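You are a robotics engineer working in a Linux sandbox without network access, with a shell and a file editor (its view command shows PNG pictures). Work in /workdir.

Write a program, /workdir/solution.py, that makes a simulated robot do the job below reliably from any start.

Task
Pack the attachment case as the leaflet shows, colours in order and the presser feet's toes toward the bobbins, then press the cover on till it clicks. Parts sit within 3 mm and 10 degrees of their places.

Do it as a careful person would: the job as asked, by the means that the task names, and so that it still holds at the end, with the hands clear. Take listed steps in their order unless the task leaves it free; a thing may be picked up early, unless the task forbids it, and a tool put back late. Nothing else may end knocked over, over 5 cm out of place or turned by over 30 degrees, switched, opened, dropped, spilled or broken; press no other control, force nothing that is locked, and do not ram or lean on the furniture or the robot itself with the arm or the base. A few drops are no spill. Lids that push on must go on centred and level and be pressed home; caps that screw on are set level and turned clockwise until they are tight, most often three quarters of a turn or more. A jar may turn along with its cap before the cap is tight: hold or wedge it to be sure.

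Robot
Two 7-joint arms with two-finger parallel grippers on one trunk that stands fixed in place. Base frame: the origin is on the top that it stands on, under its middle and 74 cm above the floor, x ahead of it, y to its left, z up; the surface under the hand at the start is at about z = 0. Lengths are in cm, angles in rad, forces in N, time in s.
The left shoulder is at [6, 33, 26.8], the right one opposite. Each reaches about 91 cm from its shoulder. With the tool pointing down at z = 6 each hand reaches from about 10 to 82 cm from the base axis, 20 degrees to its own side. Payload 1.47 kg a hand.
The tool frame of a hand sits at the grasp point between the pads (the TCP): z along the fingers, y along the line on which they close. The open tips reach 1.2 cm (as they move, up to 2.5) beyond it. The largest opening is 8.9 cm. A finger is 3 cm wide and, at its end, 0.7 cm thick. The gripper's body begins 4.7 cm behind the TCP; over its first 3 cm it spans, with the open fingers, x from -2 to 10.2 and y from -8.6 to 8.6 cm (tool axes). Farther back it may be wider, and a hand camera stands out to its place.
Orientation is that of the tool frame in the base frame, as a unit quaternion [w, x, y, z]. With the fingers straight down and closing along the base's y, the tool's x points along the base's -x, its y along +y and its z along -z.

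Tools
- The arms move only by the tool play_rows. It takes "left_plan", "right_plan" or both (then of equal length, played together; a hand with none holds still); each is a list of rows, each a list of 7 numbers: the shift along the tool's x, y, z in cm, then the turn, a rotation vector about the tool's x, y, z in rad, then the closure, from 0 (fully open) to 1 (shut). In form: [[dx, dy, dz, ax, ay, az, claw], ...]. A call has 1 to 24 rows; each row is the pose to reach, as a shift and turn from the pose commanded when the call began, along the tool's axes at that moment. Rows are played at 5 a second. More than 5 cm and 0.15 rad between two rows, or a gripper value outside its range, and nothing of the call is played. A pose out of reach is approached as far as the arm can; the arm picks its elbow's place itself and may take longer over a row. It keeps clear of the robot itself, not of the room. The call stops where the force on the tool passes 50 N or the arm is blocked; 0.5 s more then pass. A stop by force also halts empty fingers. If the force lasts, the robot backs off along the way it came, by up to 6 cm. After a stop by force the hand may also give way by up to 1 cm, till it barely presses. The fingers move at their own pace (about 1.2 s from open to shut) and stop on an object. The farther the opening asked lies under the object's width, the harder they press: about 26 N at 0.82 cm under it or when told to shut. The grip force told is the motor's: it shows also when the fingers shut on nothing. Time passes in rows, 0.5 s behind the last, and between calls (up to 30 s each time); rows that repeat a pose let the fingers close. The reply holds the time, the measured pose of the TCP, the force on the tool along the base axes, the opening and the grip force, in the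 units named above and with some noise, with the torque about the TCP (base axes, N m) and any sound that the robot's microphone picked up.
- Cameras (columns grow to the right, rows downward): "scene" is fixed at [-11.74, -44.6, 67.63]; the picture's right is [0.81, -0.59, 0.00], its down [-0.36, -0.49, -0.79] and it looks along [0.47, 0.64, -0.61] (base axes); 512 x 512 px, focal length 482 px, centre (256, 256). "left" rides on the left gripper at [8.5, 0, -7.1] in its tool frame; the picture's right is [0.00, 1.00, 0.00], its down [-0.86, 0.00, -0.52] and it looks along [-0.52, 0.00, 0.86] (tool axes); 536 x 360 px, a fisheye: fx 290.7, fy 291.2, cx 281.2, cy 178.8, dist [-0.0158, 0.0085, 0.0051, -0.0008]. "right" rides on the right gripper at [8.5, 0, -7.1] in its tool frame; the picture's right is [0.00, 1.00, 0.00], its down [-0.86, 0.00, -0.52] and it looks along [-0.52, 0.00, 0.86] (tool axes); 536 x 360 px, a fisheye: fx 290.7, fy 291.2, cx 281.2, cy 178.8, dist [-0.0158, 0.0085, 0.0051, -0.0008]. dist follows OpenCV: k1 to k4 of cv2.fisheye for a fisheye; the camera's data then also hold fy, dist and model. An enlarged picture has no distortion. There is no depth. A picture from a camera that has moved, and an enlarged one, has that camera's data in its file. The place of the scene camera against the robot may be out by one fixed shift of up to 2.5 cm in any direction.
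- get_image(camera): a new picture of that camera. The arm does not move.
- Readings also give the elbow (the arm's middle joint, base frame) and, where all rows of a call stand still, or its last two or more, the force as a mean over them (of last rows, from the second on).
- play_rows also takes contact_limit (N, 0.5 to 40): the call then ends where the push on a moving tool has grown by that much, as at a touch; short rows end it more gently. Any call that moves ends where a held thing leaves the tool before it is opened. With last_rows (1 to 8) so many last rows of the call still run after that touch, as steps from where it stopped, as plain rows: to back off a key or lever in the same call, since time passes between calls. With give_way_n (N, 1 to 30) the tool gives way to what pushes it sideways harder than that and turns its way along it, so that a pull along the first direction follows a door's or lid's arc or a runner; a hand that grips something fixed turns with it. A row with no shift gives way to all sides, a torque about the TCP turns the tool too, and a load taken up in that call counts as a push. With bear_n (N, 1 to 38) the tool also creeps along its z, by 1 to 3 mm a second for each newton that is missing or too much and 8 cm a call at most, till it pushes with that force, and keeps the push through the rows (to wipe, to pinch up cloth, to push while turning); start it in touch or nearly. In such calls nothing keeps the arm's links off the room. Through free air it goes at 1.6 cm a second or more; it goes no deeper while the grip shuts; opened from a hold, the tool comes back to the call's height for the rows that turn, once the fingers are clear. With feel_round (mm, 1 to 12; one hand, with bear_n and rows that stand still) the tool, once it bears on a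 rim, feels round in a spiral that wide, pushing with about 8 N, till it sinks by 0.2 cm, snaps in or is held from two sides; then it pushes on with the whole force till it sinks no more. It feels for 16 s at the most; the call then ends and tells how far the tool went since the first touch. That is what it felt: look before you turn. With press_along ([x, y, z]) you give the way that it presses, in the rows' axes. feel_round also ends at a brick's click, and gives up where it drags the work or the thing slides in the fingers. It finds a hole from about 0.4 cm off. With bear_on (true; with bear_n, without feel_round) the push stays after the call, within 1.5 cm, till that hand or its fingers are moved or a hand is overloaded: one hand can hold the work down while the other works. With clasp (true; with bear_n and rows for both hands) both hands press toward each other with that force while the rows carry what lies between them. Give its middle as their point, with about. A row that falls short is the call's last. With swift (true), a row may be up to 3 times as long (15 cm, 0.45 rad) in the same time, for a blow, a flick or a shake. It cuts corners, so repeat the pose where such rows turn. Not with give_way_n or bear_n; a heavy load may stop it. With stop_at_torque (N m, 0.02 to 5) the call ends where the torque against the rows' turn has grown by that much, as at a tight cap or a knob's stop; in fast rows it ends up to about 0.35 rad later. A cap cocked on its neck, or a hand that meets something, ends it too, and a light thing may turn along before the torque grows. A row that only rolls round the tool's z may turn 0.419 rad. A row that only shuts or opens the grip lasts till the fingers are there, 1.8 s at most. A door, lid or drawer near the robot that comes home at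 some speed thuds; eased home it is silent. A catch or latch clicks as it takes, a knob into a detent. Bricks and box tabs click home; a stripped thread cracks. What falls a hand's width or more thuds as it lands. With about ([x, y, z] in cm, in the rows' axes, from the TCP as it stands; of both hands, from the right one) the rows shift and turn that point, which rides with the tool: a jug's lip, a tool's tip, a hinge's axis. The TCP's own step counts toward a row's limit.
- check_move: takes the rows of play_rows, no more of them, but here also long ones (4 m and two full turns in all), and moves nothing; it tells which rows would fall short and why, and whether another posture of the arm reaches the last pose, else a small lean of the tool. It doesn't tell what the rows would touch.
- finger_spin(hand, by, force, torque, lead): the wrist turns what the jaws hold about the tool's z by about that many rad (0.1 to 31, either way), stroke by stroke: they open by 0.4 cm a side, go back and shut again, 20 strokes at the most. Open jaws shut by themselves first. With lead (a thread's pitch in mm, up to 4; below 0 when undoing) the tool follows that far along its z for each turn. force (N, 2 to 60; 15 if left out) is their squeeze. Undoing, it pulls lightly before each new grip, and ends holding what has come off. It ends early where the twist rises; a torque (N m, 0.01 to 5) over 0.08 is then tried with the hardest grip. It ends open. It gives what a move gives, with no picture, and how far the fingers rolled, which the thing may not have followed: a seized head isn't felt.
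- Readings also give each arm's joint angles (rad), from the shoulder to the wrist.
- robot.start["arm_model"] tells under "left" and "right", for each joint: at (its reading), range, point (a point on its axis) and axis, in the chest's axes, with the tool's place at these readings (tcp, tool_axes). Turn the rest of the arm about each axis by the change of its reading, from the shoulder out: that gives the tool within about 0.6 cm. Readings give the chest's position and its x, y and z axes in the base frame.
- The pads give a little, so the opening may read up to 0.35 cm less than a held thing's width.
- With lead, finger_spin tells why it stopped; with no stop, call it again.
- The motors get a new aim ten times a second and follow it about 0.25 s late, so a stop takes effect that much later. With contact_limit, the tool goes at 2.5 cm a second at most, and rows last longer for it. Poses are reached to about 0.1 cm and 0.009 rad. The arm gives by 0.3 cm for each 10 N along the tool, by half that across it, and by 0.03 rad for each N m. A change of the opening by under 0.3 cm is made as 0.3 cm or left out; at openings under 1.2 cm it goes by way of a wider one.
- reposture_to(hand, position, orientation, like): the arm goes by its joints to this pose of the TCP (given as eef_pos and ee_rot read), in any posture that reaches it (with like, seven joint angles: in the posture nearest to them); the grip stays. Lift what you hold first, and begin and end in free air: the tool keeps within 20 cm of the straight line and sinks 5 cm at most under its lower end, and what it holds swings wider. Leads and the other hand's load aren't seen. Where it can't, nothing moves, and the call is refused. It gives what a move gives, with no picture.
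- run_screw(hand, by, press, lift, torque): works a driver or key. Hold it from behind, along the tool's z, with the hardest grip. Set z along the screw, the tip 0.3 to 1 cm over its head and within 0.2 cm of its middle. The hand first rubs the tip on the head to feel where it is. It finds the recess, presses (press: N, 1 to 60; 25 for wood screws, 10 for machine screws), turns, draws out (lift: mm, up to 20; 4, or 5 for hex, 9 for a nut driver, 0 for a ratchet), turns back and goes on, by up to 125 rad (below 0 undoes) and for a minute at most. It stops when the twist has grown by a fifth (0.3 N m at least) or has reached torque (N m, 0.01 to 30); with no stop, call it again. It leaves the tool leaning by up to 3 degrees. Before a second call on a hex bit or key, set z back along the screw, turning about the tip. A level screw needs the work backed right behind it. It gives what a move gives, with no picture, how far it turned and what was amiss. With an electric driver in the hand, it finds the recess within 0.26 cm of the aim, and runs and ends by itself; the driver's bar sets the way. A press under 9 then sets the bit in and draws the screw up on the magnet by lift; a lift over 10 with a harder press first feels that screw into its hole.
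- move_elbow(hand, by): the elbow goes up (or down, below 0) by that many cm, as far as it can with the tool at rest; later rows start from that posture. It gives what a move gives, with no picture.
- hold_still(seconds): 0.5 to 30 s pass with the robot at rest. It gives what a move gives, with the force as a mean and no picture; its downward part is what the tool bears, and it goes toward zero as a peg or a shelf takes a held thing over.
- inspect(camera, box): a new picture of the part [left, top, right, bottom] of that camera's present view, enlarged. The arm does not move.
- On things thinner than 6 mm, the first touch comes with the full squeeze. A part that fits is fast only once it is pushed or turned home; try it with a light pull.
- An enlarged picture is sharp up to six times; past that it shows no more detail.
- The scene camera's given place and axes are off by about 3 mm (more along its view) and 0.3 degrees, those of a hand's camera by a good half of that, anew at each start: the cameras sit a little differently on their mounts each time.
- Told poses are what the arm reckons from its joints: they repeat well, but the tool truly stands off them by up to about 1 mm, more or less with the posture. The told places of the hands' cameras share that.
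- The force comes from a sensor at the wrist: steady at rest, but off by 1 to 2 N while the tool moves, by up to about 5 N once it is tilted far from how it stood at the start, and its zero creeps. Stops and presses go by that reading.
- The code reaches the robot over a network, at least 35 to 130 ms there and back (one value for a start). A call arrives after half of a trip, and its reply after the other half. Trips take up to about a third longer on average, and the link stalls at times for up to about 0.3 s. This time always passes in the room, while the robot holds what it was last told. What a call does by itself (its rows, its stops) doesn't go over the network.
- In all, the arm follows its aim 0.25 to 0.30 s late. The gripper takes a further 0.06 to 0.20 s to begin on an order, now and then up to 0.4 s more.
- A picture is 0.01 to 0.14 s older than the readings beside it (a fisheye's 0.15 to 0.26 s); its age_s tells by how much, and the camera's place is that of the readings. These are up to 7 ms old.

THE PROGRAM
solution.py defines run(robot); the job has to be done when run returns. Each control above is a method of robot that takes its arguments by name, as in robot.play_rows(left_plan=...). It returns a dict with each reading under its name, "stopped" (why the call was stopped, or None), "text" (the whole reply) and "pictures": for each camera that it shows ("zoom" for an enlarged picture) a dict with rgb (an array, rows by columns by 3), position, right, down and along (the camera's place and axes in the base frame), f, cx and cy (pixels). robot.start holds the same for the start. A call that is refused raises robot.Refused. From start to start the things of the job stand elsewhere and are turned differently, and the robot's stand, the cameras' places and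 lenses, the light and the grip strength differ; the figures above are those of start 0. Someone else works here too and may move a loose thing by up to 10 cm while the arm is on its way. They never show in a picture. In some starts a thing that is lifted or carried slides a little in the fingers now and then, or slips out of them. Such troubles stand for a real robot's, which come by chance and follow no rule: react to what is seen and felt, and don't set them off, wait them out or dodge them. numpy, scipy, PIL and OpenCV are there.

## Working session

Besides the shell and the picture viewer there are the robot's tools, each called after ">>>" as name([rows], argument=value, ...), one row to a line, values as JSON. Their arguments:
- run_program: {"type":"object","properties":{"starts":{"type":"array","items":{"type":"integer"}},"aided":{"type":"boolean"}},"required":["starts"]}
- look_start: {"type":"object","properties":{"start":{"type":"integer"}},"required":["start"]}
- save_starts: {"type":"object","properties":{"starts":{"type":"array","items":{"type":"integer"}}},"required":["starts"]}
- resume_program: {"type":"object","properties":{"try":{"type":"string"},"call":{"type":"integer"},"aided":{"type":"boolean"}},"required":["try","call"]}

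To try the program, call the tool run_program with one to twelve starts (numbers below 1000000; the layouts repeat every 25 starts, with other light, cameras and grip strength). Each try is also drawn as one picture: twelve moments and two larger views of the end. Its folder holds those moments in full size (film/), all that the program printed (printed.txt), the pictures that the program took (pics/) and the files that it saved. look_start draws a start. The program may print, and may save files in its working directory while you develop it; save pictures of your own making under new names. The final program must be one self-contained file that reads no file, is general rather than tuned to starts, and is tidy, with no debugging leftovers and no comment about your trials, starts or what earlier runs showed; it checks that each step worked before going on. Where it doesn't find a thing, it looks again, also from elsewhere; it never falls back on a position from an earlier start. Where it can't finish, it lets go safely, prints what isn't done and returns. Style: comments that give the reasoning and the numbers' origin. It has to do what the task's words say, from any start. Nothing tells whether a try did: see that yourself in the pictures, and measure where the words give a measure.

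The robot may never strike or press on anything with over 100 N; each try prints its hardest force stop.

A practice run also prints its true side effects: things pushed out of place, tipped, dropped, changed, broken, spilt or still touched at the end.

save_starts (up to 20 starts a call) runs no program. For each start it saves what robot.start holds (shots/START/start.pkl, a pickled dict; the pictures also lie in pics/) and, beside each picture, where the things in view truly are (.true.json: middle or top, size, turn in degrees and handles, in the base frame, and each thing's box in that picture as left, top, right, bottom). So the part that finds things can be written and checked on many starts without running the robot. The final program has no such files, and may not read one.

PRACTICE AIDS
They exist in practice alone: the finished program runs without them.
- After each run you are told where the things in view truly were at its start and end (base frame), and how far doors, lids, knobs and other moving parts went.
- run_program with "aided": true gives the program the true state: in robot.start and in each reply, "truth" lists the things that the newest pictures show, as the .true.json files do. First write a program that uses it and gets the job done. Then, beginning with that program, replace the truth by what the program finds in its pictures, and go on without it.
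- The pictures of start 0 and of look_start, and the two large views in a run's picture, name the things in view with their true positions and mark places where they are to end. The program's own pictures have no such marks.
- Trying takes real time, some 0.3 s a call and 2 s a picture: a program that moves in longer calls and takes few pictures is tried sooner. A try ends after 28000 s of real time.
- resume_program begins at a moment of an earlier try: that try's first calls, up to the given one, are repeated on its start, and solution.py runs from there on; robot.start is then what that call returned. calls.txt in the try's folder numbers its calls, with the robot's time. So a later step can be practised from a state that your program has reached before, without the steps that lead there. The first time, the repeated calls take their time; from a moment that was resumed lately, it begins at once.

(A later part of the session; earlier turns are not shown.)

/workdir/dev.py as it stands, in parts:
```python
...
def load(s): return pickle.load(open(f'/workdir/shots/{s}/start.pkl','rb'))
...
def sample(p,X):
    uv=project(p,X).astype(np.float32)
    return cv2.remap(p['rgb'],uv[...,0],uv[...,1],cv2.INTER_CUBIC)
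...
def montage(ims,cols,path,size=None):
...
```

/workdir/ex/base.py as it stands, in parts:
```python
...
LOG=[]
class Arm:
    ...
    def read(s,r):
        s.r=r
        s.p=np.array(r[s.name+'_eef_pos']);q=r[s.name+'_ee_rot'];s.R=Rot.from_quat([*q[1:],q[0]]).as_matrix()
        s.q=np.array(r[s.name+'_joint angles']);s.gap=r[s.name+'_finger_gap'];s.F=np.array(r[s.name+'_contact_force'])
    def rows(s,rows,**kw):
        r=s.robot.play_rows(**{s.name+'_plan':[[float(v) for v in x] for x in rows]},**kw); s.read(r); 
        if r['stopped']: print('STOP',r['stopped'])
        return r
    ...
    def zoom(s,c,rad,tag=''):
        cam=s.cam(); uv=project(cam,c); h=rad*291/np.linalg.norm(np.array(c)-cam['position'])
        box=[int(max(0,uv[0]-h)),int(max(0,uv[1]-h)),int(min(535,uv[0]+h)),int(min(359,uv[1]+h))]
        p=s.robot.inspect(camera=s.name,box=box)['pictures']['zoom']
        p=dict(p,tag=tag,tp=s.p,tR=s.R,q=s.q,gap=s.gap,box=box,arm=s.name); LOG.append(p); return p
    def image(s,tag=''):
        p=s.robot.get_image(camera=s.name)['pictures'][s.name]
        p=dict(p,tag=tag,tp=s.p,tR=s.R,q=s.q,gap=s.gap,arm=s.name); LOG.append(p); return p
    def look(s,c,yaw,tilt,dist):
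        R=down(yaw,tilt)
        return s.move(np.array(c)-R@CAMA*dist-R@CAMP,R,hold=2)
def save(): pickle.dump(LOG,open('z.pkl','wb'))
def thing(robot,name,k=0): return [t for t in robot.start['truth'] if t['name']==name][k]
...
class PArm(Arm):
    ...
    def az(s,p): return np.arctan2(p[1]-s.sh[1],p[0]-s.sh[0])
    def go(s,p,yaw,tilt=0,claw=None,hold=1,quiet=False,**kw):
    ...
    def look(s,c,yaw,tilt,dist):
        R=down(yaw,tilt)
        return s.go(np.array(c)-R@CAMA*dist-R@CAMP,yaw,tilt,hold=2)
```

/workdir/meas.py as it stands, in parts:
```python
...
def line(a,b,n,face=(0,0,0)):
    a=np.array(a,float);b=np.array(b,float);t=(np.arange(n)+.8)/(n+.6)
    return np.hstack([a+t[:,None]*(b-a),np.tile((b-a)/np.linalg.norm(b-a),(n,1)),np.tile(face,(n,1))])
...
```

View /workdir/v/a.png

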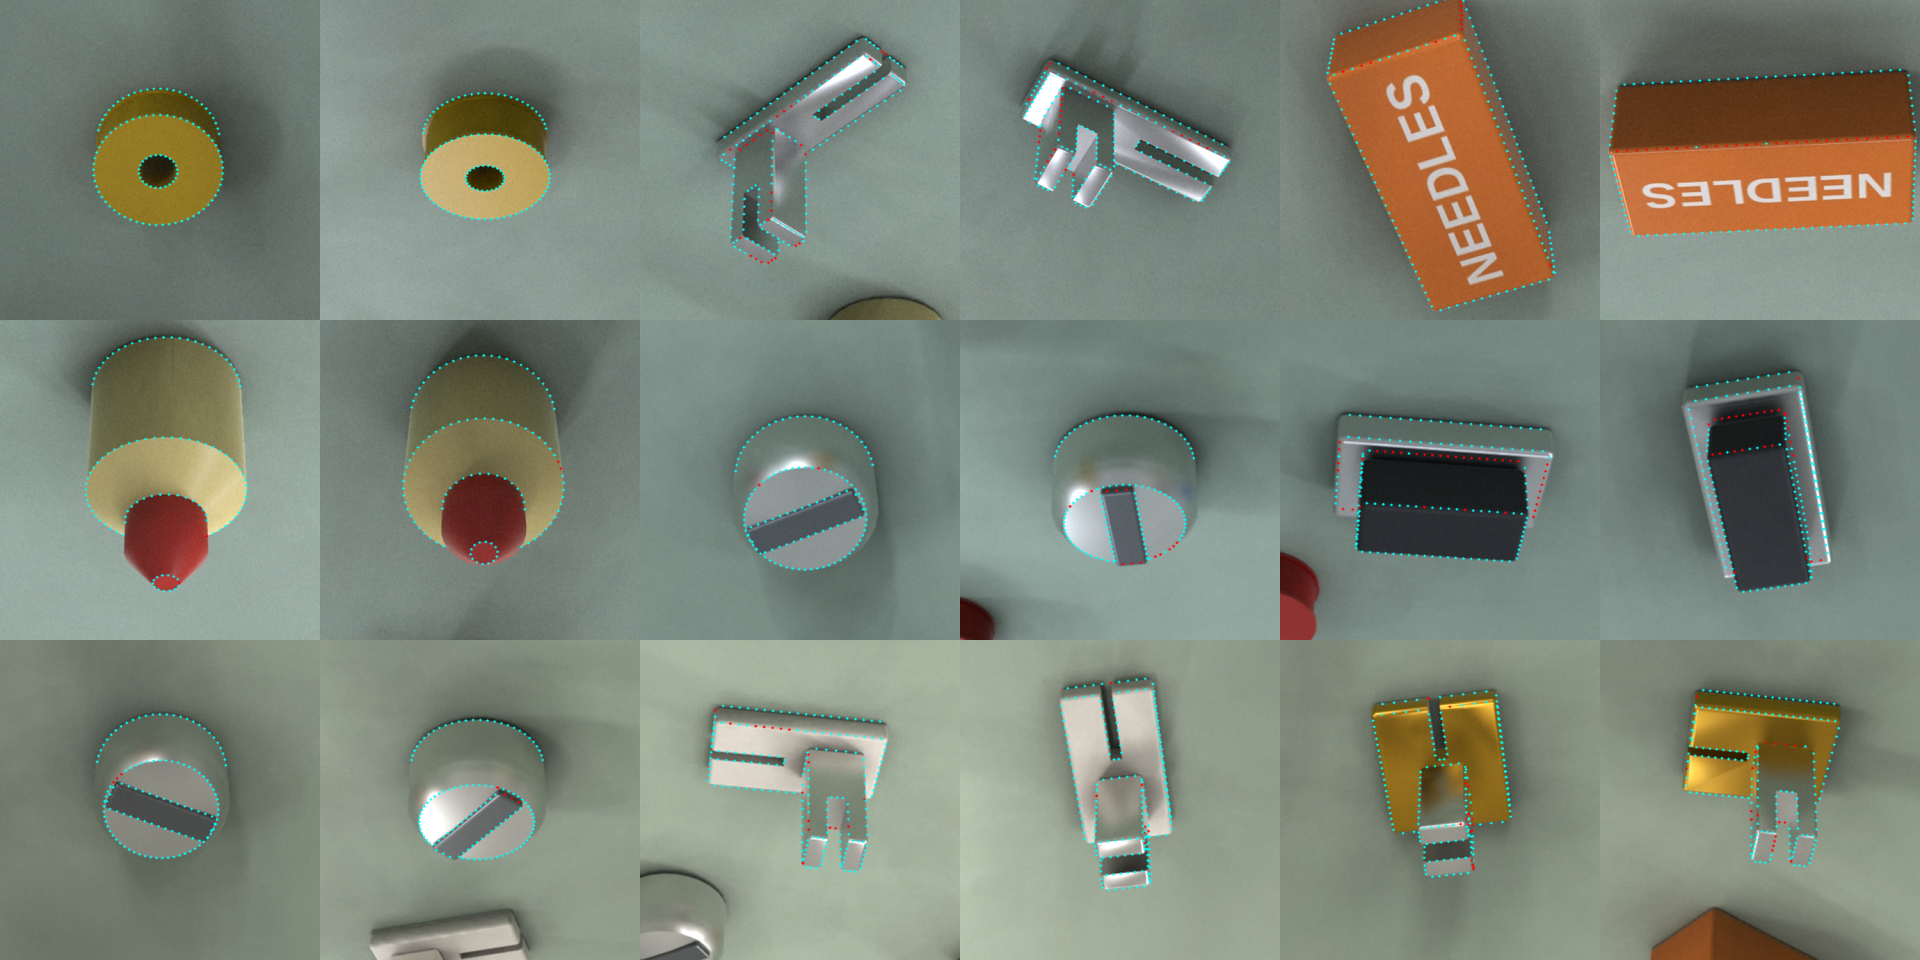

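```bash
cd /workdir; cat >> ex/base.py <<'E'
_lf=open('log.txt','w')
_print=print
def print(*a): _print(*a,file=_lf,flush=True)
E
cat > ex/e3.py <<'E'
def run(robot):
  try:
    L=PArm(robot,'left');R=PArm(robot,'right')
    R.go([35,-25,32],0)
    t=thing(robot,'clear cover'); c=np.array([*t['centre'][:2],4.]); a=L.az(c)
    L.go([30,40,30],.8)
    for dy,tilt in [(.7,.5),(.6,0),(1.8,0),(3.0,0),(4.2,0)]:
        L.look(c,a+dy,tilt,25); p=L.zoom(c,13,'cover');p['truth']=t; p=L.zoom(c+[0,0,2],4.5,'handle');p['truth']=t
    L.go([30,40,25],2)
    L.go([35,10,22],np.pi/2)
    L.go([38,0,14],np.pi/2)
    R.go([35,-25,25],-4.71)
    R.look([38,0,17],-4.71,-.75,26)
    for claw in(0,.25,.5,.75,.9,1):
        L.go(L.p,L.yaw,claw=claw,hold=5,quiet=True); print('claw',claw,L.gap,L.r['left_grip_force'])
        if claw in(0,.75,1):
            p=R.zoom([38,0,18],10,'fing'); p['o']=(L.p,L.R,L.gap); L.image('own')
    L.go([38,0,14],0,claw=.75,hold=5)
    p=R.zoom([36,0,19],12,'fing'); p['o']=(L.p,L.R,L.gap)
    R.go([30,-30,25],-4.71)
    for claw in(.3,.6,.75,.9):
        L.go([33,10,4],0,claw=claw,hold=5)
        r=L.rows([[0,0,.1*k,0,0,0,claw] for k in range(1,25)],contact_limit=3)
        print(claw,L.gap,L.p,L.F,r['time'],r['stopped'])
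        if claw==.9: print(r['text'])
        r=robot.hold_still(seconds=.5); L.read(r); print(L.p,r['left_mean force'])
        for k in range(3):
            r=L.rows([[0,0,.05,0,0,0,claw]]*3); print('   ',L.p,r['left_mean force'],r['time'])
        L.go([33,10,4],0,hold=2)
    L.go([33,10,10],0)
    for k in range(12):
        d=np.random.default_rng(k).normal(size=6)*[.03,.03,.03,.003,.003,.003]
        p0,R0=L.p,L.R
        L.rows([[*d,.9]]*3); print(np.round(d,3),np.round(R0.T@(L.p-p0),3),np.round(Rot.from_matrix(R0.T@L.R).as_rotvec(),3))
    print(robot.move_elbow(hand='left',by=30)['text'][:900])
  finally: save()
E
cat ex/base.py ex/e3.py > solution.py
```

```text
(no output)
```

>>> run_program(starts=[0], aided=true)

```text
start 0: the program ran to its end; ended at 117 s after 81 calls; force stops 0; side effects: none; picture: runs/007_start0/film.png
truly, at the start (base frame, cm): plastic bobbin middle [36.2, -18.1, 0.5], turned 48.0 degrees; plastic bobbin middle [29.9, 2.7, 0.5], turned 133.0 degrees; plastic bobbin middle [46.7, 11.9, 0.5], turned -155.0 degrees; plastic bobbin middle [24.0, 1.7, 0.5], turned 100.0 degrees; bobbin case middle [44.3, 5.8, 0.7], turned 122.0 degrees; bobbin case middle [47.4, -13.8, 0.7], turned -128.0 degrees; zip foot middle [17.0, 4.8, 1.2], turned -97.0 degrees; gliding foot middle [46.0, -2.3, 1.2], turned 130.0 degrees; hemming foot middle [24.0, -2.8, 1.2], turned 7.0 degrees; needle pack middle [51.3, 2.5, 0.8], turned -14.0 degrees; needle pack middle [38.4, 3.2, 0.8], turned 155.0 degrees; oil bottle middle [40.4, -5.6, 2.1], turned -32.0 degrees; seam guide middle [58.2, -9.1, 0.8], turned -10.0 degrees; clear cover middle [37.6, 55.6, 3.5], turned -94.0 degrees; attachment case middle [36.0, 23.5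, 1.3], turned -90.0 degrees; case leaflet middle [62.3, 29.6, 13.3], turned -90.0 degrees
truly, at the end (base frame, cm): plastic bobbin middle [36.2, -18.1, 0.5], turned 48.0 degrees; plastic bobbin middle [29.9, 2.7, 0.5], turned 133.0 degrees; plastic bobbin middle [46.7, 11.9, 0.5], turned -155.0 degrees; plastic bobbin middle [24.0, 1.7, 0.5], turned 100.0 degrees; bobbin case middle [44.3, 5.8, 0.7], turned 122.0 degrees; bobbin case middle [47.4, -13.8, 0.7], turned -128.0 degrees; zip foot middle [17.0, 4.8, 1.2], turned -97.0 degrees; gliding foot middle [46.0, -2.3, 1.2], turned 130.0 degrees; hemming foot middle [24.0, -2.8, 1.2], turned 7.0 degrees; needle pack middle [51.3, 2.5, 0.8], turned -14.0 degrees; needle pack middle [38.4, 3.2, 0.8], turned 155.0 degrees; oil bottle middle [40.4, -5.6, 2.1], turned -32.0 degrees; seam guide middle [58.2, -9.1, 0.8], turned -10.0 degrees; clear cover middle [37.6, 55.6, 3.5], turned -94.0 degrees; attachment case middle [36.0, 23.5, 1.3], turned -90.0 degrees; case leaflet middle [62.3, 29.6, 13.3], turned -90.0 degrees
```

```bash
cd /workdir; grep -v ' go ' runs/007_start0/log.txt | grep -v '^right_\|chest' | cut -c1-250; python3 - <<'E'
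from dev import *
o=pickle.load(open('runs/007_start0/z.pkl','rb'))
ims=[]
for p in o:
    if p['tag']=='fing':
        P,R,g=p['o'];k=26
        a,b=np.meshgrid(np.arange(-10,10,1/k),np.arange(-16,4,1/k))
        if len(ims)<3: X=P+a[...,None]*R[:,1]+b[...,None]*R[:,2]+1.5*R[:,0]
        else: X=P+(a[...,None]+3)*R[:,0]+b[...,None]*R[:,2]
        im=np.clip(sample(p,X)**.8*4,0,255).astype(np.uint8)
        for z in range(-16,4,2): cv2.line(im,(0,(z+16)*k),(520,(z+16)*k),(255,255,0) if z else (255,0,0),1);cv2.putText(im,str(z),(2,(z+16)*k),0,.4,(255,0,0))
        for z in range(-10,10,2): cv2.line(im,((z+10)*k,0),((z+10)*k,520),(255,255,0) if z else (255,0,0),1)
        ims.append(im)
ims+=[p['rgb'] for p in o if p['tag']=='own'][1:]
montage(ims,3,'v/a.png')
montage([np.clip(o[i]['rgb']*1.4,0,255).astype(np.uint8) for i in (0,2,4,6,3,5)],3,'v/b.png',(450,450))
E
```

```text
 -7.900e-02] t 13.9
claw 0 8.87 0.0
claw 0.25 6.67 0.0
claw 0.5 4.5 0.0
claw 0.75 2.2 0.1
claw 0.9 0.81 0.1
claw 1 0.0 21.2
STOP stopped in row 6 (left hand): the force on the tool changed by as much as was asked; the commanded pose now lies on the row's line, as far along as the tool got
0.3 6.2 [33.08 10.02  3.65] [-0.2  0.1 -0.1] 59.4 stopped in row 6 (left hand): the force on the tool changed by as much as was asked; the commanded pose now lies on the row's line, as far along as the tool got
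[33.07 10.03  3.65] [-0.42, 0.0, 0.35]
    [33.07 10.03  3.65] [-0.47, -0.05, 0.42] 61.7
    [33.07 10.01  3.63] [-0.91, -0.11, 2.67] 62.9
    [33.07 10.01  3.63] [-1.06, -0.25, 2.96] 64.1
STOP stopped in row 16 (left hand): the force on the tool changed by as much as was asked; the commanded pose now lies on the row's line, as far along as the tool got
0.6 3.6 [33.01  9.93  2.68] [-0.4 -0.1  0.7] 71.0 stopped in row 16 (left hand): the force on the tool changed by as much as was asked; the commanded pose now lies on the row's line, as far along as the tool got
[33.01  9.93  2.69] [-0.39, -0.11, 0.39]
    [33.01  9.93  2.69] [-0.44, -0.19, 0.32] 73.3
    [33.02  9.92  2.68] [-1.11, 0.03, 2.72] 74.5
    [33.02  9.92  2.68] [-1.15, 0.02, 2.81] 75.8
STOP stopped in row 16 (left hand): the force on the tool changed by as much as was asked; the commanded pose now lies on the row's line, as far along as the tool got
0.75 2.2 [32.99 10.06  2.54] [0.2 0.1 0.6] 82.7 stopped in row 16 (left hand): the force on the tool changed by as much as was asked; the commanded pose now lies on the row's line, as far along as the tool got
[32.99 10.06  2.54] [0.14, 0.1, 0.46]
    [32.99 10.06  2.54] [0.06, 0.12, 0.43] 85.0
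    [32.99 10.05  2.53] [-0.75, 0.63, 3.03] 86.2
    [32.99 10.05  2.53] [-0.74, 0.67, 3.01] 87.4
STOP stopped in row 16 (left hand): the force on the tool changed by as much as was asked; the commanded pose now lies on the row's line, as far along as the tool got
0.9 0.81 [33.01 10.03  2.53] [-0.4  0.   0.6] 94.3 stopped in row 16 (left hand): the force on the tool changed by as much as was asked; the commanded pose now lies on the row's line, as far along as the tool got
time: 94.3
left_eef_pos: [33.01, 10.03, 2.53]
left_ee_rot: [0.001, 0.002, 1.0, -0.001]
left_contact_force: [-0.4, 0.0, 0.6]
left_ft_torque: [0.0, -0.03, 0.01]
left_finger_gap: 0.81
left_grip_force: 0.0
left_joint angles: [0.791, 0.07, -0.082, 2.67, 0.014, 0.4, -2.45]
left_elbow: [11.4, 28.2, 55.68]
left joints allow a turn about the tool's z of: [0.524, -5.585]
stopped in row 16 (left hand): the force on the tool changed by as much as was asked; the commanded pose now lies on the row's line, as far along as the tool got
[33.01 10.02  2.53] [-0.4, 0.04, 0.51]
    [33.01 10.02  2.53] [-0.34, 0.04, 0.43] 96.7
    [33.01 10.02  2.53] [-0.95, 0.52, 2.95] 97.9
    [33.01 10.02  2.53] [-1.01, 0.52, 2.99] 99.1
[ 0.004 -0.004  0.019  0.    -0.002  0.001] [0.02 0.   0.02] [0. 0. 0.]
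[ 0.01   0.025  0.01  -0.004  0.003  0.001] [-0.01 -0.   -0.  ] [0. 0. 0.]
[ 0.006 -0.016 -0.012 -0.007  0.005  0.003] [ 0.   -0.01 -0.  ] [-0.012 -0.     0.01 ]
[ 0.061 -0.077  0.013 -0.002 -0.001 -0.001] [ 0.08  -0.09  -0.001] [0. 0. 0.]
[-0.02  -0.005  0.05   0.002 -0.005 -0.   ] [0. 0. 0.] [0. 0. 0.]
[-0.024 -0.04  -0.007  0.001  0.003  0.   ] [0. 0. 0.] [0. 0. 0.]
[ 0.032  0.053 -0.077 -0.     0.003  0.004] [0. 0. 0.] [0. 0. 0.]
[ 0.     0.009 -0.008 -0.003 -0.001 -0.003] [0. 0. 0.] [0. 0. 0.]
[-0.052 -0.04  -0.041 -0.001 -0.007 -0.001] [-0.069 -0.038 -0.121] [-0.006 -0.004 -0.   ]
[-0.024  0.007 -0.05   0.002  0.003 -0.001] [0. 0. 0.] [0. 0. 0.]
[-0.033 -0.022 -0.023  0.001 -0.001  0.   ] [-0.01  0.01  0.  ] [0.006 0.006 0.   ]
[ 0.001  0.041  0.037 -0.002 -0.001 -0.002] [-0.05   0.07   0.011] [0. 0. 0.]
time: 117.3
left_eef_pos: [33.03, 9.87, 10.07]
left_ee_rot: [-0.004, 0.002, 1.0, 0.008]
left_contact_force: [-0.2, -0.2, -0.2]
left_ft_torque: [0.03, -0.03, 0.0]
left_finger_gap: 0.81
left_grip_force: 0.1
left_joint angles: [0.78, -0.152, -0.07, 2.611, -0.028, 0.698, -2.412]
left_elbow: [6.81, 32.71, 56.6]
left hand out of reach, approached as far as the arm can: row 1
```

View /workdir/v/a.png

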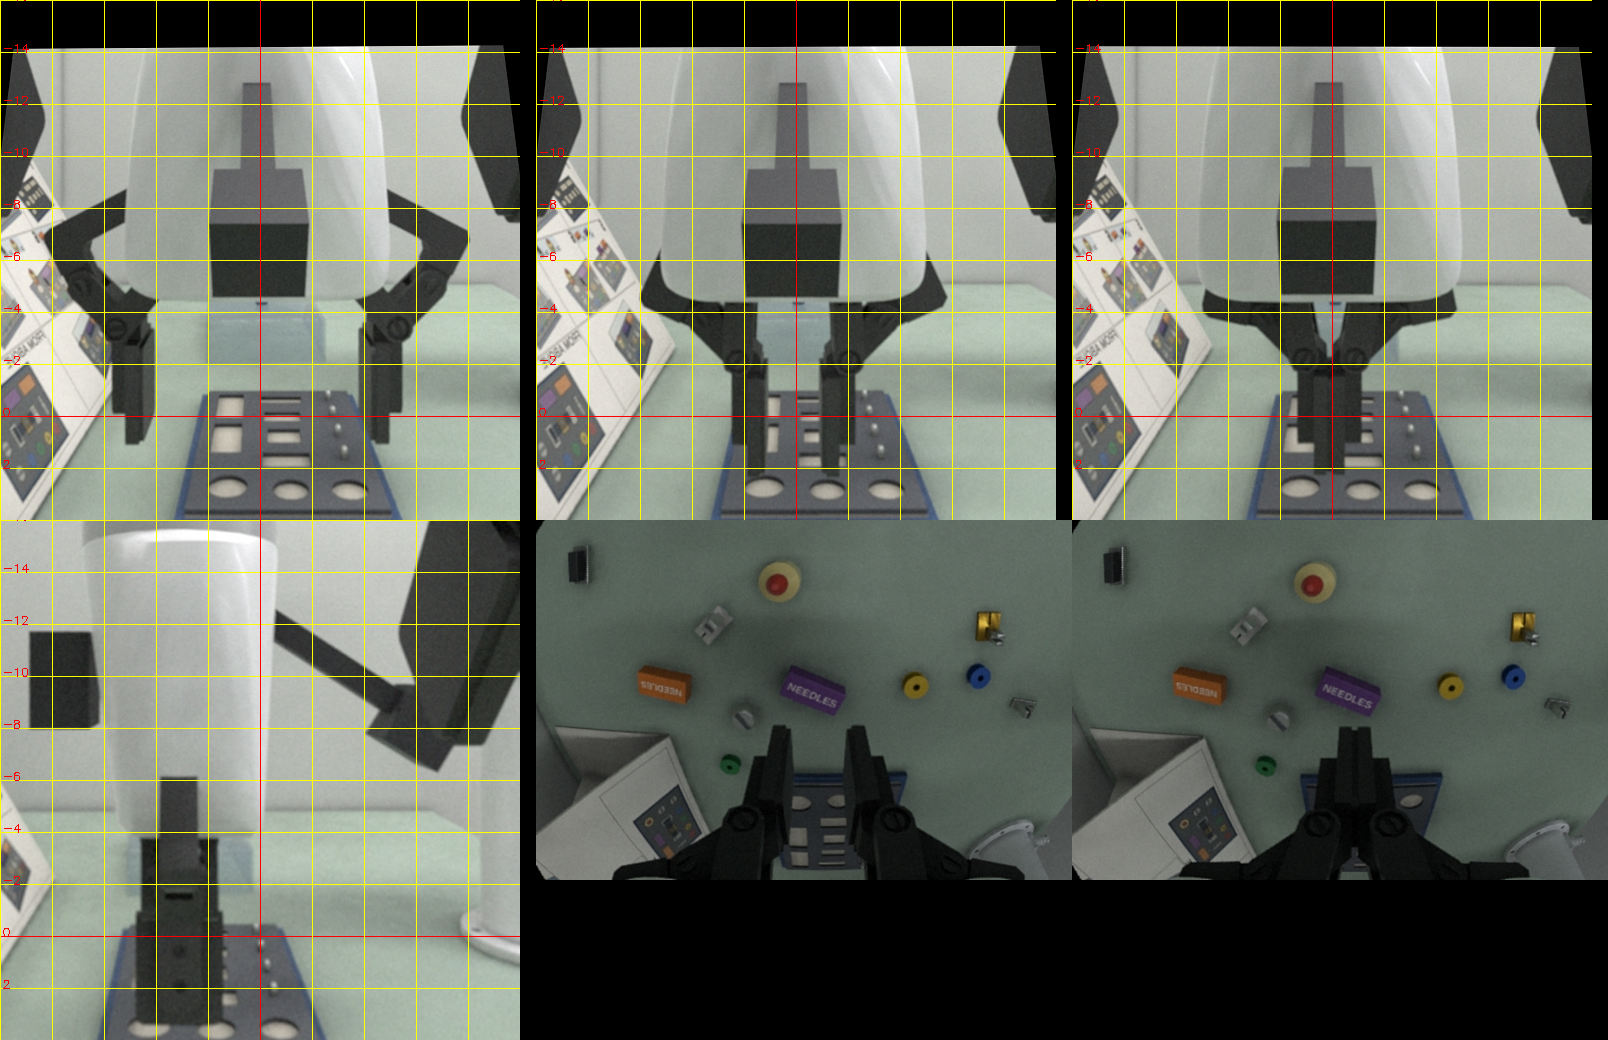

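View /workdir/v/b.png

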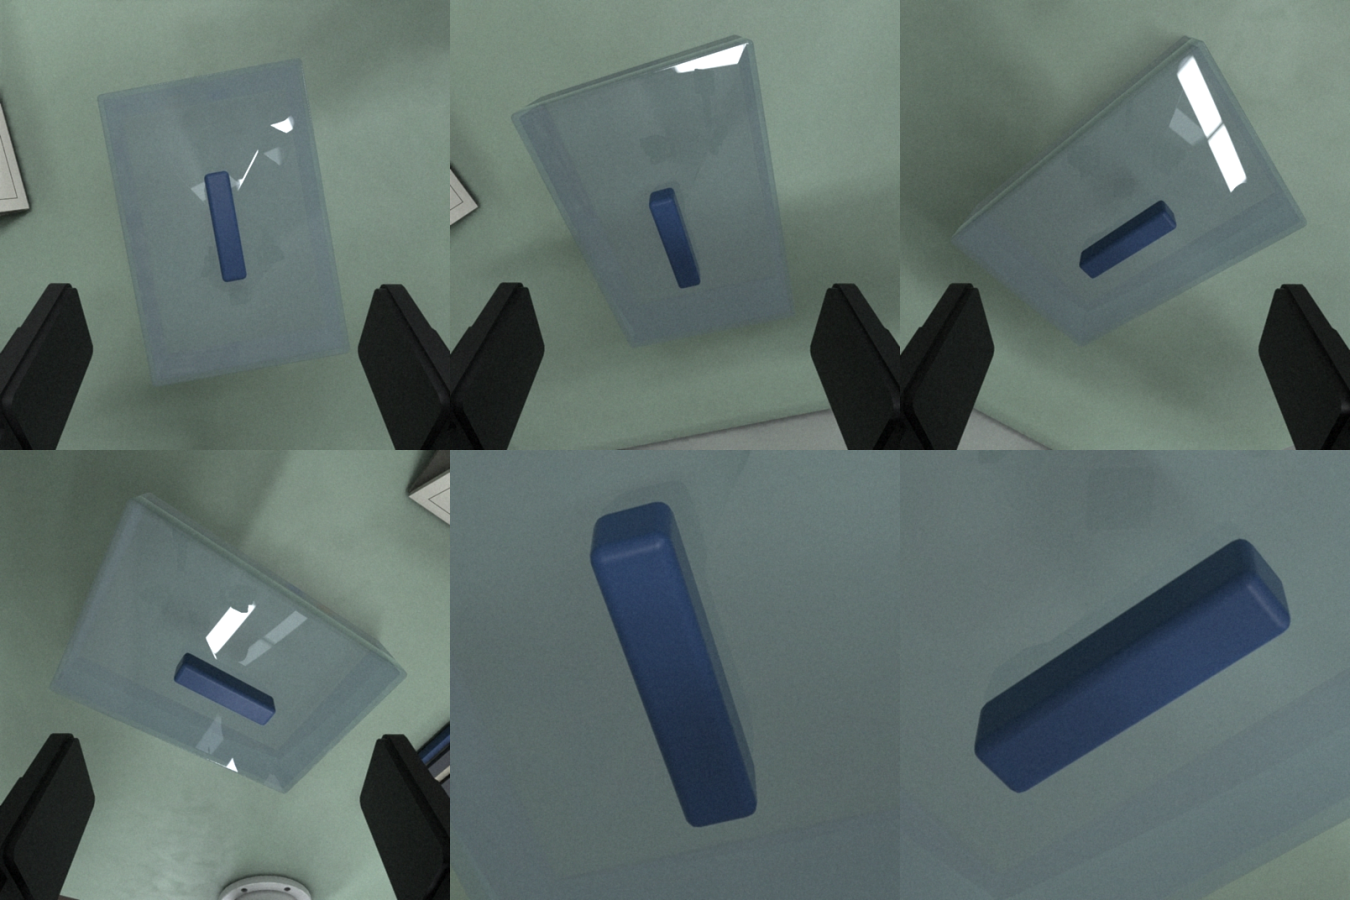

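```bash
cd /workdir; cat > ex/e4.py <<'E'
def run(robot):
  try:
    L=PArm(robot,'left')
    L.go([33,-8,14],0.3,claw=.75)
    def seq(name,steps,n=2):
        print(name); p0,R0=L.p,L.R; acc=np.zeros(6)
        for d in steps:
            acc+=d; L.rows([[*d,.75]]*n)
            print(np.round(acc[:3],2),np.round(acc[3:]*1000).astype(int),'| err',np.round(R0.T@(L.p-p0)-acc[:3],2),np.round(1000*(Rot.from_matrix(R0.T@L.R).as_rotvec()-acc[3:])).astype(int),L.q)
    e=np.eye(6)
    seq('x',[e[0]*.02]*14+[-e[0]*.02]*14)
    seq('z',[e[2]*.15]*10+[-e[2]*1.5,e[2]*1.5,-e[2]*1.5,e[2]*1.5,e[2]*0,e[2]*0])
    seq('rz',[e[5]*.002]*10+[-e[5]*.002]*10)
    for claw in(.3,.5,.6,.75,.9):
        L.go([30,-9,3.2],0.3,claw=claw,hold=5,quiet=True)
        r=L.rows([[0,0,.1*k,0,0,0,claw] for k in range(1,20)],contact_limit=2)
        print(claw,L.gap,L.p,L.F,r['time'])
        L.go([30,-9,4],0.3,quiet=True)
  finally: save()
E
cat ex/base.py ex/e4.py > solution.py
```

```text
(no output)
```

>>> run_program(starts=[0])

```text
start 0: the program ran to its end; ended at 96 s after 80 calls; force stops 0; side effects: none; picture: runs/008_start0/film.png
truly, at the start (base frame, cm): plastic bobbin middle [36.2, -18.1, 0.5], turned 48.0 degrees; plastic bobbin middle [29.9, 2.7, 0.5], turned 133.0 degrees; plastic bobbin middle [46.7, 11.9, 0.5], turned -155.0 degrees; plastic bobbin middle [24.0, 1.7, 0.5], turned 100.0 degrees; bobbin case middle [44.3, 5.8, 0.7], turned 122.0 degrees; bobbin case middle [47.4, -13.8, 0.7], turned -128.0 degrees; zip foot middle [17.0, 4.8, 1.2], turned -97.0 degrees; gliding foot middle [46.0, -2.3, 1.2], turned 130.0 degrees; hemming foot middle [24.0, -2.8, 1.2], turned 7.0 degrees; needle pack middle [51.3, 2.5, 0.8], turned -14.0 degrees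; needle pack middle [38.4, 3.2, 0.8], turned 155.0 degrees; oil bottle middle [40.4, -5.6, 2.1], turned -32.0 degrees; seam guide middle [58.2, -9.1, 0.8], turned -10.0 degrees; clear cover middle [37.6, 55.6, 3.5], turned -94.0 degrees; attachment case middle [36.0, 23.5, 1.3], turned -90.0 degrees; case leaflet middle [62.3, 29.6, 13.3], turned -90.0 degrees
truly, at the end (base frame, cm): plastic bobbin middle [36.2, -18.1, 0.5], turned 48.0 degrees; plastic bobbin middle [29.9, 2.7, 0.5], turned 133.0 degrees; plastic bobbin middle [46.7, 11.9, 0.5], turned -155.0 degrees; plastic bobbin middle [24.0, 1.7, 0.5], turned 100.0 degrees; bobbin case middle [44.3, 5.8, 0.7], turned 122.0 degrees; bobbin case middle [47.4, -13.8, 0.7], turned -128.0 degrees; zip foot middle [17.0, 4.8, 1.2], turned -97.0 degrees; gliding foot middle [46.0, -2.3, 1.2], turned 130.0 degrees; hemming foot middle [24.0, -2.8, 1.2], turned 7.0 degrees; needle pack middle [51.3, 2.5, 0.8], turned -14.0 degrees; needle pack middle [38.4, 3.2, 0.8], turned 155.0 degrees; oil bottle middle [40.4, -5.6, 2.1], turned -32.0 degrees; seam guide middle [58.2, -9.1, 0.8], turned -10.0 degrees; clear cover middle [37.6, 55.6, 3.5], turned -94.0 degrees; attachment case middle [36.0, 23.5, 1.3], turned -90.0 degrees; winder leaflet middle [42.9, -60.0, 13.3], turned -90.0 degrees
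```

```bash
cd /workdir; grep -v STOP runs/008_start0/log.txt | sed 's/  */ /g' | cut -c1-120
```

```text
left go [33. -8. 14.] 0.3 0 err [-0.05 0.01 0. ] [-0.002 0.002 -0.001] q [ 0.888 0.175 0.105 2.094 -0.021 0.873 -1.838] 
x
[0.02 0. 0. ] [0 0 0] | err [-0.03 -0. -0.01] [0 0 0] [ 0.888 0.175 0.105 2.096 -0.021 0.873 -1.84 ]
[0.04 0. 0. ] [0 0 0] | err [-0.05 0.01 -0.01] [0 0 0] [ 0.888 0.175 0.105 2.096 -0.021 0.873 -1.84 ]
[0.06 0. 0. ] [0 0 0] | err [-0.07 0.01 -0.01] [0 0 0] [ 0.888 0.175 0.105 2.096 -0.021 0.873 -1.84 ]
[0.08 0. 0. ] [0 0 0] | err [-0.09 -0. -0.01] [0 0 0] [ 0.888 0.175 0.105 2.096 -0.021 0.873 -1.84 ]
[0.1 0. 0. ] [0 0 0] | err [-0.04 -0.06 0. ] [0 0 0] [ 0.888 0.175 0.105 2.094 -0.021 0.873 -1.836]
[0.12 0. 0. ] [0 0 0] | err [-0.07 -0.04 0. ] [0 0 0] [ 0.888 0.175 0.105 2.094 -0.021 0.873 -1.836]
[0.14 0. 0. ] [0 0 0] | err [-0.08 -0.05 0. ] [0 0 0] [ 0.888 0.175 0.105 2.094 -0.021 0.873 -1.836]
[0.16 0. 0. ] [0 0 0] | err [-0.05 0.04 0. ] [0 0 0] [ 0.888 0.173 0.105 2.098 -0.021 0.871 -1.836]
[0.18 0. 0. ] [0 0 0] | err [-0.07 0.02 0. ] [0 0 0] [ 0.888 0.173 0.105 2.098 -0.021 0.871 -1.836]
[0.2 0. 0. ] [0 0 0] | err [-0.09 0.02 0. ] [0 0 0] [ 0.888 0.173 0.105 2.098 -0.021 0.871 -1.836]
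[0.22 0. 0. ] [0 0 0] | err [-0.07 -0.03 0.01] [0 0 0] [ 0.89 0.173 0.106 2.096 -0.021 0.871 -1.834]
[0.24 0. 0. ] [0 0 0] | err [-0.06 -0.03 0.01] [0 0 0] [ 0.89 0.175 0.106 2.096 -0.021 0.871 -1.834]
[0.26 0. 0. ] [0 0 0] | err [-0.08 -0.04 0.01] [0 0 0] [ 0.89 0.173 0.106 2.096 -0.021 0.871 -1.834]
[0.28 0. 0. ] [0 0 0] | err [-0.1 -0.04 0.01] [0 0 0] [ 0.89 0.173 0.106 2.096 -0.021 0.871 -1.834]
[0.26 0. 0. ] [0 0 0] | err [-0.08 -0.03 0.01] [0 0 0] [ 0.89 0.173 0.106 2.096 -0.021 0.871 -1.834]
[0.24 0. 0. ] [0 0 0] | err [-0.06 -0.04 0.01] [0 0 0] [ 0.89 0.173 0.106 2.096 -0.021 0.871 -1.834]
[0.22 0. 0. ] [0 0 0] | err [-0.04 -0.03 0.01] [0 0 0] [ 0.89 0.173 0.106 2.096 -0.021 0.871 -1.834]
[0.2 0. 0. ] [0 0 0] | err [-0.02 -0.03 0.01] [0 0 0] [ 0.89 0.173 0.106 2.096 -0.021 0.871 -1.834]
[0.18 0. 0. ] [0 0 0] | err [-0.08 0.02 0.03] [0 0 0] [ 0.888 0.173 0.105 2.098 -0.021 0.871 -1.836]
[0.16 0. 0. ] [0 0 0] | err [-0.05 0.02 0.03] [0 0 0] [ 0.888 0.173 0.105 2.098 -0.021 0.871 -1.836]
[0.14 0. 0. ] [0 0 0] | err [-0.03 0.02 0.03] [0 0 0] [ 0.888 0.173 0.105 2.098 -0.021 0.871 -1.836]
[0.12 0. 0. ] [0 0 0] | err [-0.06 -0.08 -0.01] [0 0 0] [ 0.888 0.175 0.105 2.094 -0.021 0.871 -1.836]
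[0.1 0. 0. ] [0 0 0] | err [-0.06 -0.07 0. ] [0 0 0] [ 0.888 0.176 0.105 2.094 -0.021 0.871 -1.836]
[0.08 0. 0. ] [0 0 0] | err [-0.04 -0.07 0. ] [0 0 0] [ 0.888 0.176 0.105 2.094 -0.021 0.871 -1.836]
[0.06 0. 0. ] [0 0 0] | err [-0.09 0.01 0.01] [0 0 0] [ 0.887 0.175 0.105 2.096 -0.021 0.871 -1.84 ]
[0.04 0. 0. ] [0 0 0] | err [-0.06 0. 0.01] [0 0 0] [ 0.887 0.175 0.105 2.096 -0.021 0.871 -1.84 ]
[0.02 0. 0. ] [0 0 0] | err [-0.04 0. 0.01] [0 0 0] [ 0.887 0.175 0.105 2.096 -0.021 0.871 -1.84 ]
[-0. 0. 0.] [0 0 0] | err [-0.02 0. 0.01] [0 0 0] [ 0.887 0.175 0.105 2.096 -0.021 0.871 -1.84 ]
z
[0. 0. 0.15] [0 0 0] | err [-0. 0.01 -0.04] [0 0 0] [ 0.887 0.176 0.105 2.098 -0.021 0.869 -1.838]
[0. 0. 0.3] [0 0 0] | err [-0.01 -0.02 0.02] [0 0 0] [ 0.887 0.182 0.105 2.098 -0.023 0.864 -1.838]
[0. 0. 0.45] [0 0 0] | err [-0.01 -0.03 -0.04] [0 0 0] [ 0.887 0.182 0.105 2.1 -0.023 0.86 -1.838]
[0. 0. 0.6] [0 0 0] | err [-0.04 -0.02 -0.05] [0 0 0] [ 0.887 0.183 0.105 2.101 -0.023 0.857 -1.838]
[0. 0. 0.75] [0 0 0] | err [-0.02 -0.01 0.03] [0 0 0] [ 0.887 0.187 0.105 2.103 -0.024 0.852 -1.838]
[0. 0. 0.9] [0 0 0] | err [-0.03 -0.02 -0.05] [0 0 0] [ 0.887 0.188 0.105 2.105 -0.024 0.848 -1.838]
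[0. 0. 1.05] [0 0 0] | err [-0.02 -0.05 0.03] [0 0 0] [ 0.887 0.194 0.106 2.105 -0.024 0.843 -1.836]
[0. 0. 1.2] [0 0 0] | err [-0.02 -0.05 -0.02] [0 0 0] [ 0.885 0.195 0.106 2.107 -0.024 0.841 -1.836]
[0. 0. 1.35] [0 0 0] | err [-0.04 -0.03 -0.07] [0 0 0] [ 0.885 0.197 0.106 2.108 -0.026 0.838 -1.836]
[0. 0. 1.5] [0 0 0] | err [-0.04 -0.03 -0.03] [0 0 0] [ 0.885 0.199 0.106 2.11 -0.026 0.833 -1.836]
[ 0. 0. -0.] [0 0 0] | err [-0.07 -0.04 -0.03] [0 0 0] [ 0.881 0.175 0.11 2.094 -0.023 0.871 -1.838]
[0. 0. 1.5] [0 0 0] | err [-0.03 -0.04 -0.07] [0 0 0] [ 0.881 0.199 0.11 2.11 -0.028 0.833 -1.834]
[ 0. 0. -0.] [0 0 0] | err [-0.03 0.02 -0. ] [0 0 0] [ 0.878 0.175 0.113 2.096 -0.023 0.871 -1.838]
[0. 0. 1.5] [0 0 0] | err [ 0.02 -0. -0.04] [0 0 0] [ 0.876 0.199 0.115 2.112 -0.028 0.833 -1.834]
[0. 0. 1.5] [0 0 0] | err [ 0.01 -0. -0.06] [0 0 0] [ 0.876 0.197 0.115 2.112 -0.028 0.833 -1.834]
[0. 0. 1.5] [0 0 0] | err [ 0.01 -0. -0.06] [0 0 0] [ 0.876 0.197 0.115 2.112 -0.028 0.833 -1.834]
rz
[0. 0. 0.] [0 0 2] | err [0. 0. 0.] [ 0 0 -2] [ 0.876 0.197 0.115 2.112 -0.028 0.833 -1.834]
[0. 0. 0.] [0 0 4] | err [0. 0. 0.] [ 0 0 -4] [ 0.876 0.197 0.115 2.112 -0.028 0.833 -1.834]
[0. 0. 0.] [0 0 6] | err [0. 0. 0.] [ 0 0 -6] [ 0.876 0.197 0.115 2.112 -0.028 0.833 -1.834]
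[0. 0. 0.] [0 0 8] | err [-0. 0. 0.01] [0 0 2] [ 0.876 0.199 0.117 2.112 -0.028 0.833 -1.841]
[0. 0. 0.] [ 0 0 10] | err [-0. 0. 0.01] [0 0 0] [ 0.876 0.197 0.117 2.112 -0.028 0.833 -1.841]
[0. 0. 0.] [ 0 0 12] | err [-0. 0. 0.01] [ 0 0 -2] [ 0.876 0.197 0.117 2.112 -0.028 0.833 -1.841]
[0. 0. 0.] [ 0 0 14] | err [-0. 0. 0.01] [ 0 0 -4] [ 0.876 0.197 0.117 2.112 -0.028 0.833 -1.841]
[0. 0. 0.] [ 0 0 16] | err [-0. 0. 0.01] [0 0 2] [ 0.874 0.199 0.117 2.112 -0.03 0.833 -1.85 ]
[0. 0. 0.] [ 0 0 18] | err [-0. 0. 0.01] [0 0 0] [ 0.874 0.199 0.117 2.112 -0.03 0.833 -1.85 ]
[0. 0. 0.] [ 0 0 20] | err [-0. 0. 0.01] [ 0 0 -2] [ 0.874 0.199 0.117 2.112 -0.03 0.833 -1.85 ]
[0. 0. 0.] [ 0 0 18] | err [-0. 0. 0.01] [0 0 0] [ 0.874 0.199 0.117 2.112 -0.03 0.833 -1.85 ]
[0. 0. 0.] [ 0 0 16] | err [-0. 0. 0.01] [0 0 2] [ 0.874 0.199 0.117 2.112 -0.03 0.833 -1.85 ]
[0. 0. 0.] [ 0 0 14] | err [-0. 0. 0.01] [0 0 4] [ 0.874 0.199 0.117 2.112 -0.03 0.833 -1.85 ]
[0. 0. 0.] [ 0 0 12] | err [-0. 0. 0.02] [ 0 0 -4] [ 0.874 0.199 0.117 2.112 -0.028 0.833 -1.841]
[0. 0. 0.] [ 0 0 10] | err [-0. 0. 0.02] [0 0 0] [ 0.874 0.199 0.117 2.112 -0.028 0.833 -1.841]
[0. 0. 0.] [0 0 8] | err [-0. 0. 0.02] [0 0 2] [ 0.874 0.199 0.117 2.112 -0.028 0.833 -1.841]
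[0. 0. 0.] [0 0 6] | err [-0. 0. 0.02] [0 0 4] [ 0.874 0.199 0.117 2.112 -0.028 0.833 -1.841]
[0. 0. 0.] [0 0 4] | err [-0. 0. 0.02] [ 0 0 -4] [ 0.876 0.199 0.117 2.112 -0.028 0.833 -1.834]
[0. 0. 0.] [0 0 2] | err [-0. 0. 0.02] [ 0 0 -2] [ 0.876 0.199 0.117 2.112 -0.028 0.833 -1.833]
[0. 0. 0.] [0 0 0] | err [-0. 0. 0.02] [0 0 0] [ 0.876 0.199 0.117 2.112 -0.028 0.833 -1.833]
0.3 6.17 [30.11 -8.98 2.1 ] [-0.3 0.1 0.2] 73.2
0.5 4.5 [30.04 -9.06 2.39] [-0.3 0.1 0.6] 78.7
0.6 3.56 [30.01 -9.03 2.46] [-0.4 0.1 0.4] 83.9
0.75 2.17 [30.04 -9.06 2.52] [-0.3 -0.2 0. ] 89.2
0.9 0.96 [30.08 -9.06 2.5 ] [-0.4 -0.1 0.5] 94.5
```

```bash
cd /workdir; cat > ex/e5.py <<'E'
def run(robot):
  try:
    L=PArm(robot,'left');R=PArm(robot,'right')
    rng=np.random.default_rng(0)
    L.go([33,24,9],0.3,claw=.75); L.go([33,24,9],0.0,claw=.75)
    R.go([33,-14,9],-1.57,claw=.75)
    for mode in('xy','z','rot'):
        acc=np.zeros(6)
        for k in range(70 if mode=='xy' else 35):
            t=np.zeros(6)
            if mode=='xy': t[:2]=rng.uniform(-.17,.17,2)
            if mode=='z': t[2]=k*.05
            if mode=='rot': t[3:]=rng.uniform(-.015,.015,3)
            d=t-acc;acc=t
            r=robot.play_rows(left_plan=[[*d,.75]]*2,right_plan=[[*d,.75]]*2);L.read(r);R.read(r)
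            LOG.append((mode,t,L.p,L.R,L.q,R.p,R.R,R.q))
        robot.play_rows(left_plan=[[*-acc,.75]]*2,right_plan=[[*-acc,.75]]*2)
  finally: save()
E
cat ex/base.py ex/e5.py > solution.py
```

```text
(no output)
```

>>> run_program(starts=[0], aided=true)

```text
start 0: the program ran to its end; ended at 152 s after 146 calls; force stops 0; side effects: none; picture: runs/009_start0/film.png
truly, at the start (base frame, cm): plastic bobbin middle [36.2, -18.1, 0.5], turned 48.0 degrees; plastic bobbin middle [29.9, 2.7, 0.5], turned 133.0 degrees; plastic bobbin middle [46.7, 11.9, 0.5], turned -155.0 degrees; plastic bobbin middle [24.0, 1.7, 0.5], turned 100.0 degrees; bobbin case middle [44.3, 5.8, 0.7], turned 122.0 degrees; bobbin case middle [47.4, -13.8, 0.7], turned -128.0 degrees; zip foot middle [17.0, 4.8, 1.2], turned -97.0 degrees; gliding foot middle [46.0, -2.3, 1.2], turned 130.0 degrees; hemming foot middle [24.0, -2.8, 1.2], turned 7.0 degrees; needle pack middle [51.3, 2.5, 0.8], turned -14.0 degrees; needle pack middle [38.4, 3.2, 0.8], turned 155.0 degrees; oil bottle middle [40.4, -5.6, 2.1], turned -32.0 degrees; seam guide middle [58.2, -9.1, 0.8], turned -10.0 degrees; clear cover middle [37.6, 55.6, 3.5], turned -94.0 degrees; attachment case middle [36.0, 23.5, 1.3], turned -90.0 degrees; case leaflet middle [62.3, 29.6, 13.3], turned -90.0 degrees
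truly, at the end (base frame, cm): plastic bobbin middle [36.2, -18.1, 0.5], turned 48.0 degrees; plastic bobbin middle [29.9, 2.7, 0.5], turned 133.0 degrees; plastic bobbin middle [46.7, 11.9, 0.5], turned -155.0 degrees; plastic bobbin middle [24.0, 1.7, 0.5], turned 100.0 degrees; bobbin case middle [44.3, 5.8, 0.7], turned 122.0 degrees; bobbin case middle [47.4, -13.8, 0.7], turned -128.0 degrees; zip foot middle [17.0, 4.8, 1.2], turned -97.0 degrees; gliding foot middle [46.0, -2.3, 1.2], turned 130.0 degrees; hemming foot middle [24.0, -2.8, 1.2], turned 7.0 degrees; needle pack middle [51.3, 2.5, 0.8], turned -14.0 degrees; needle pack middle [38.4, 3.2, 0.8], turned 155.0 degrees; oil bottle middle [40.4, -5.6, 2.1], turned -32.0 degrees; seam guide middle [58.2, -9.1, 0.8], turned -10.0 degrees; clear cover middle [37.6, 55.6, 3.5], turned -94.0 degrees; attachment case middle [36.0, 23.5, 1.3], turned -90.0 degrees; case leaflet middle [62.3, 29.6, 13.3], turned -90.0 degrees
```

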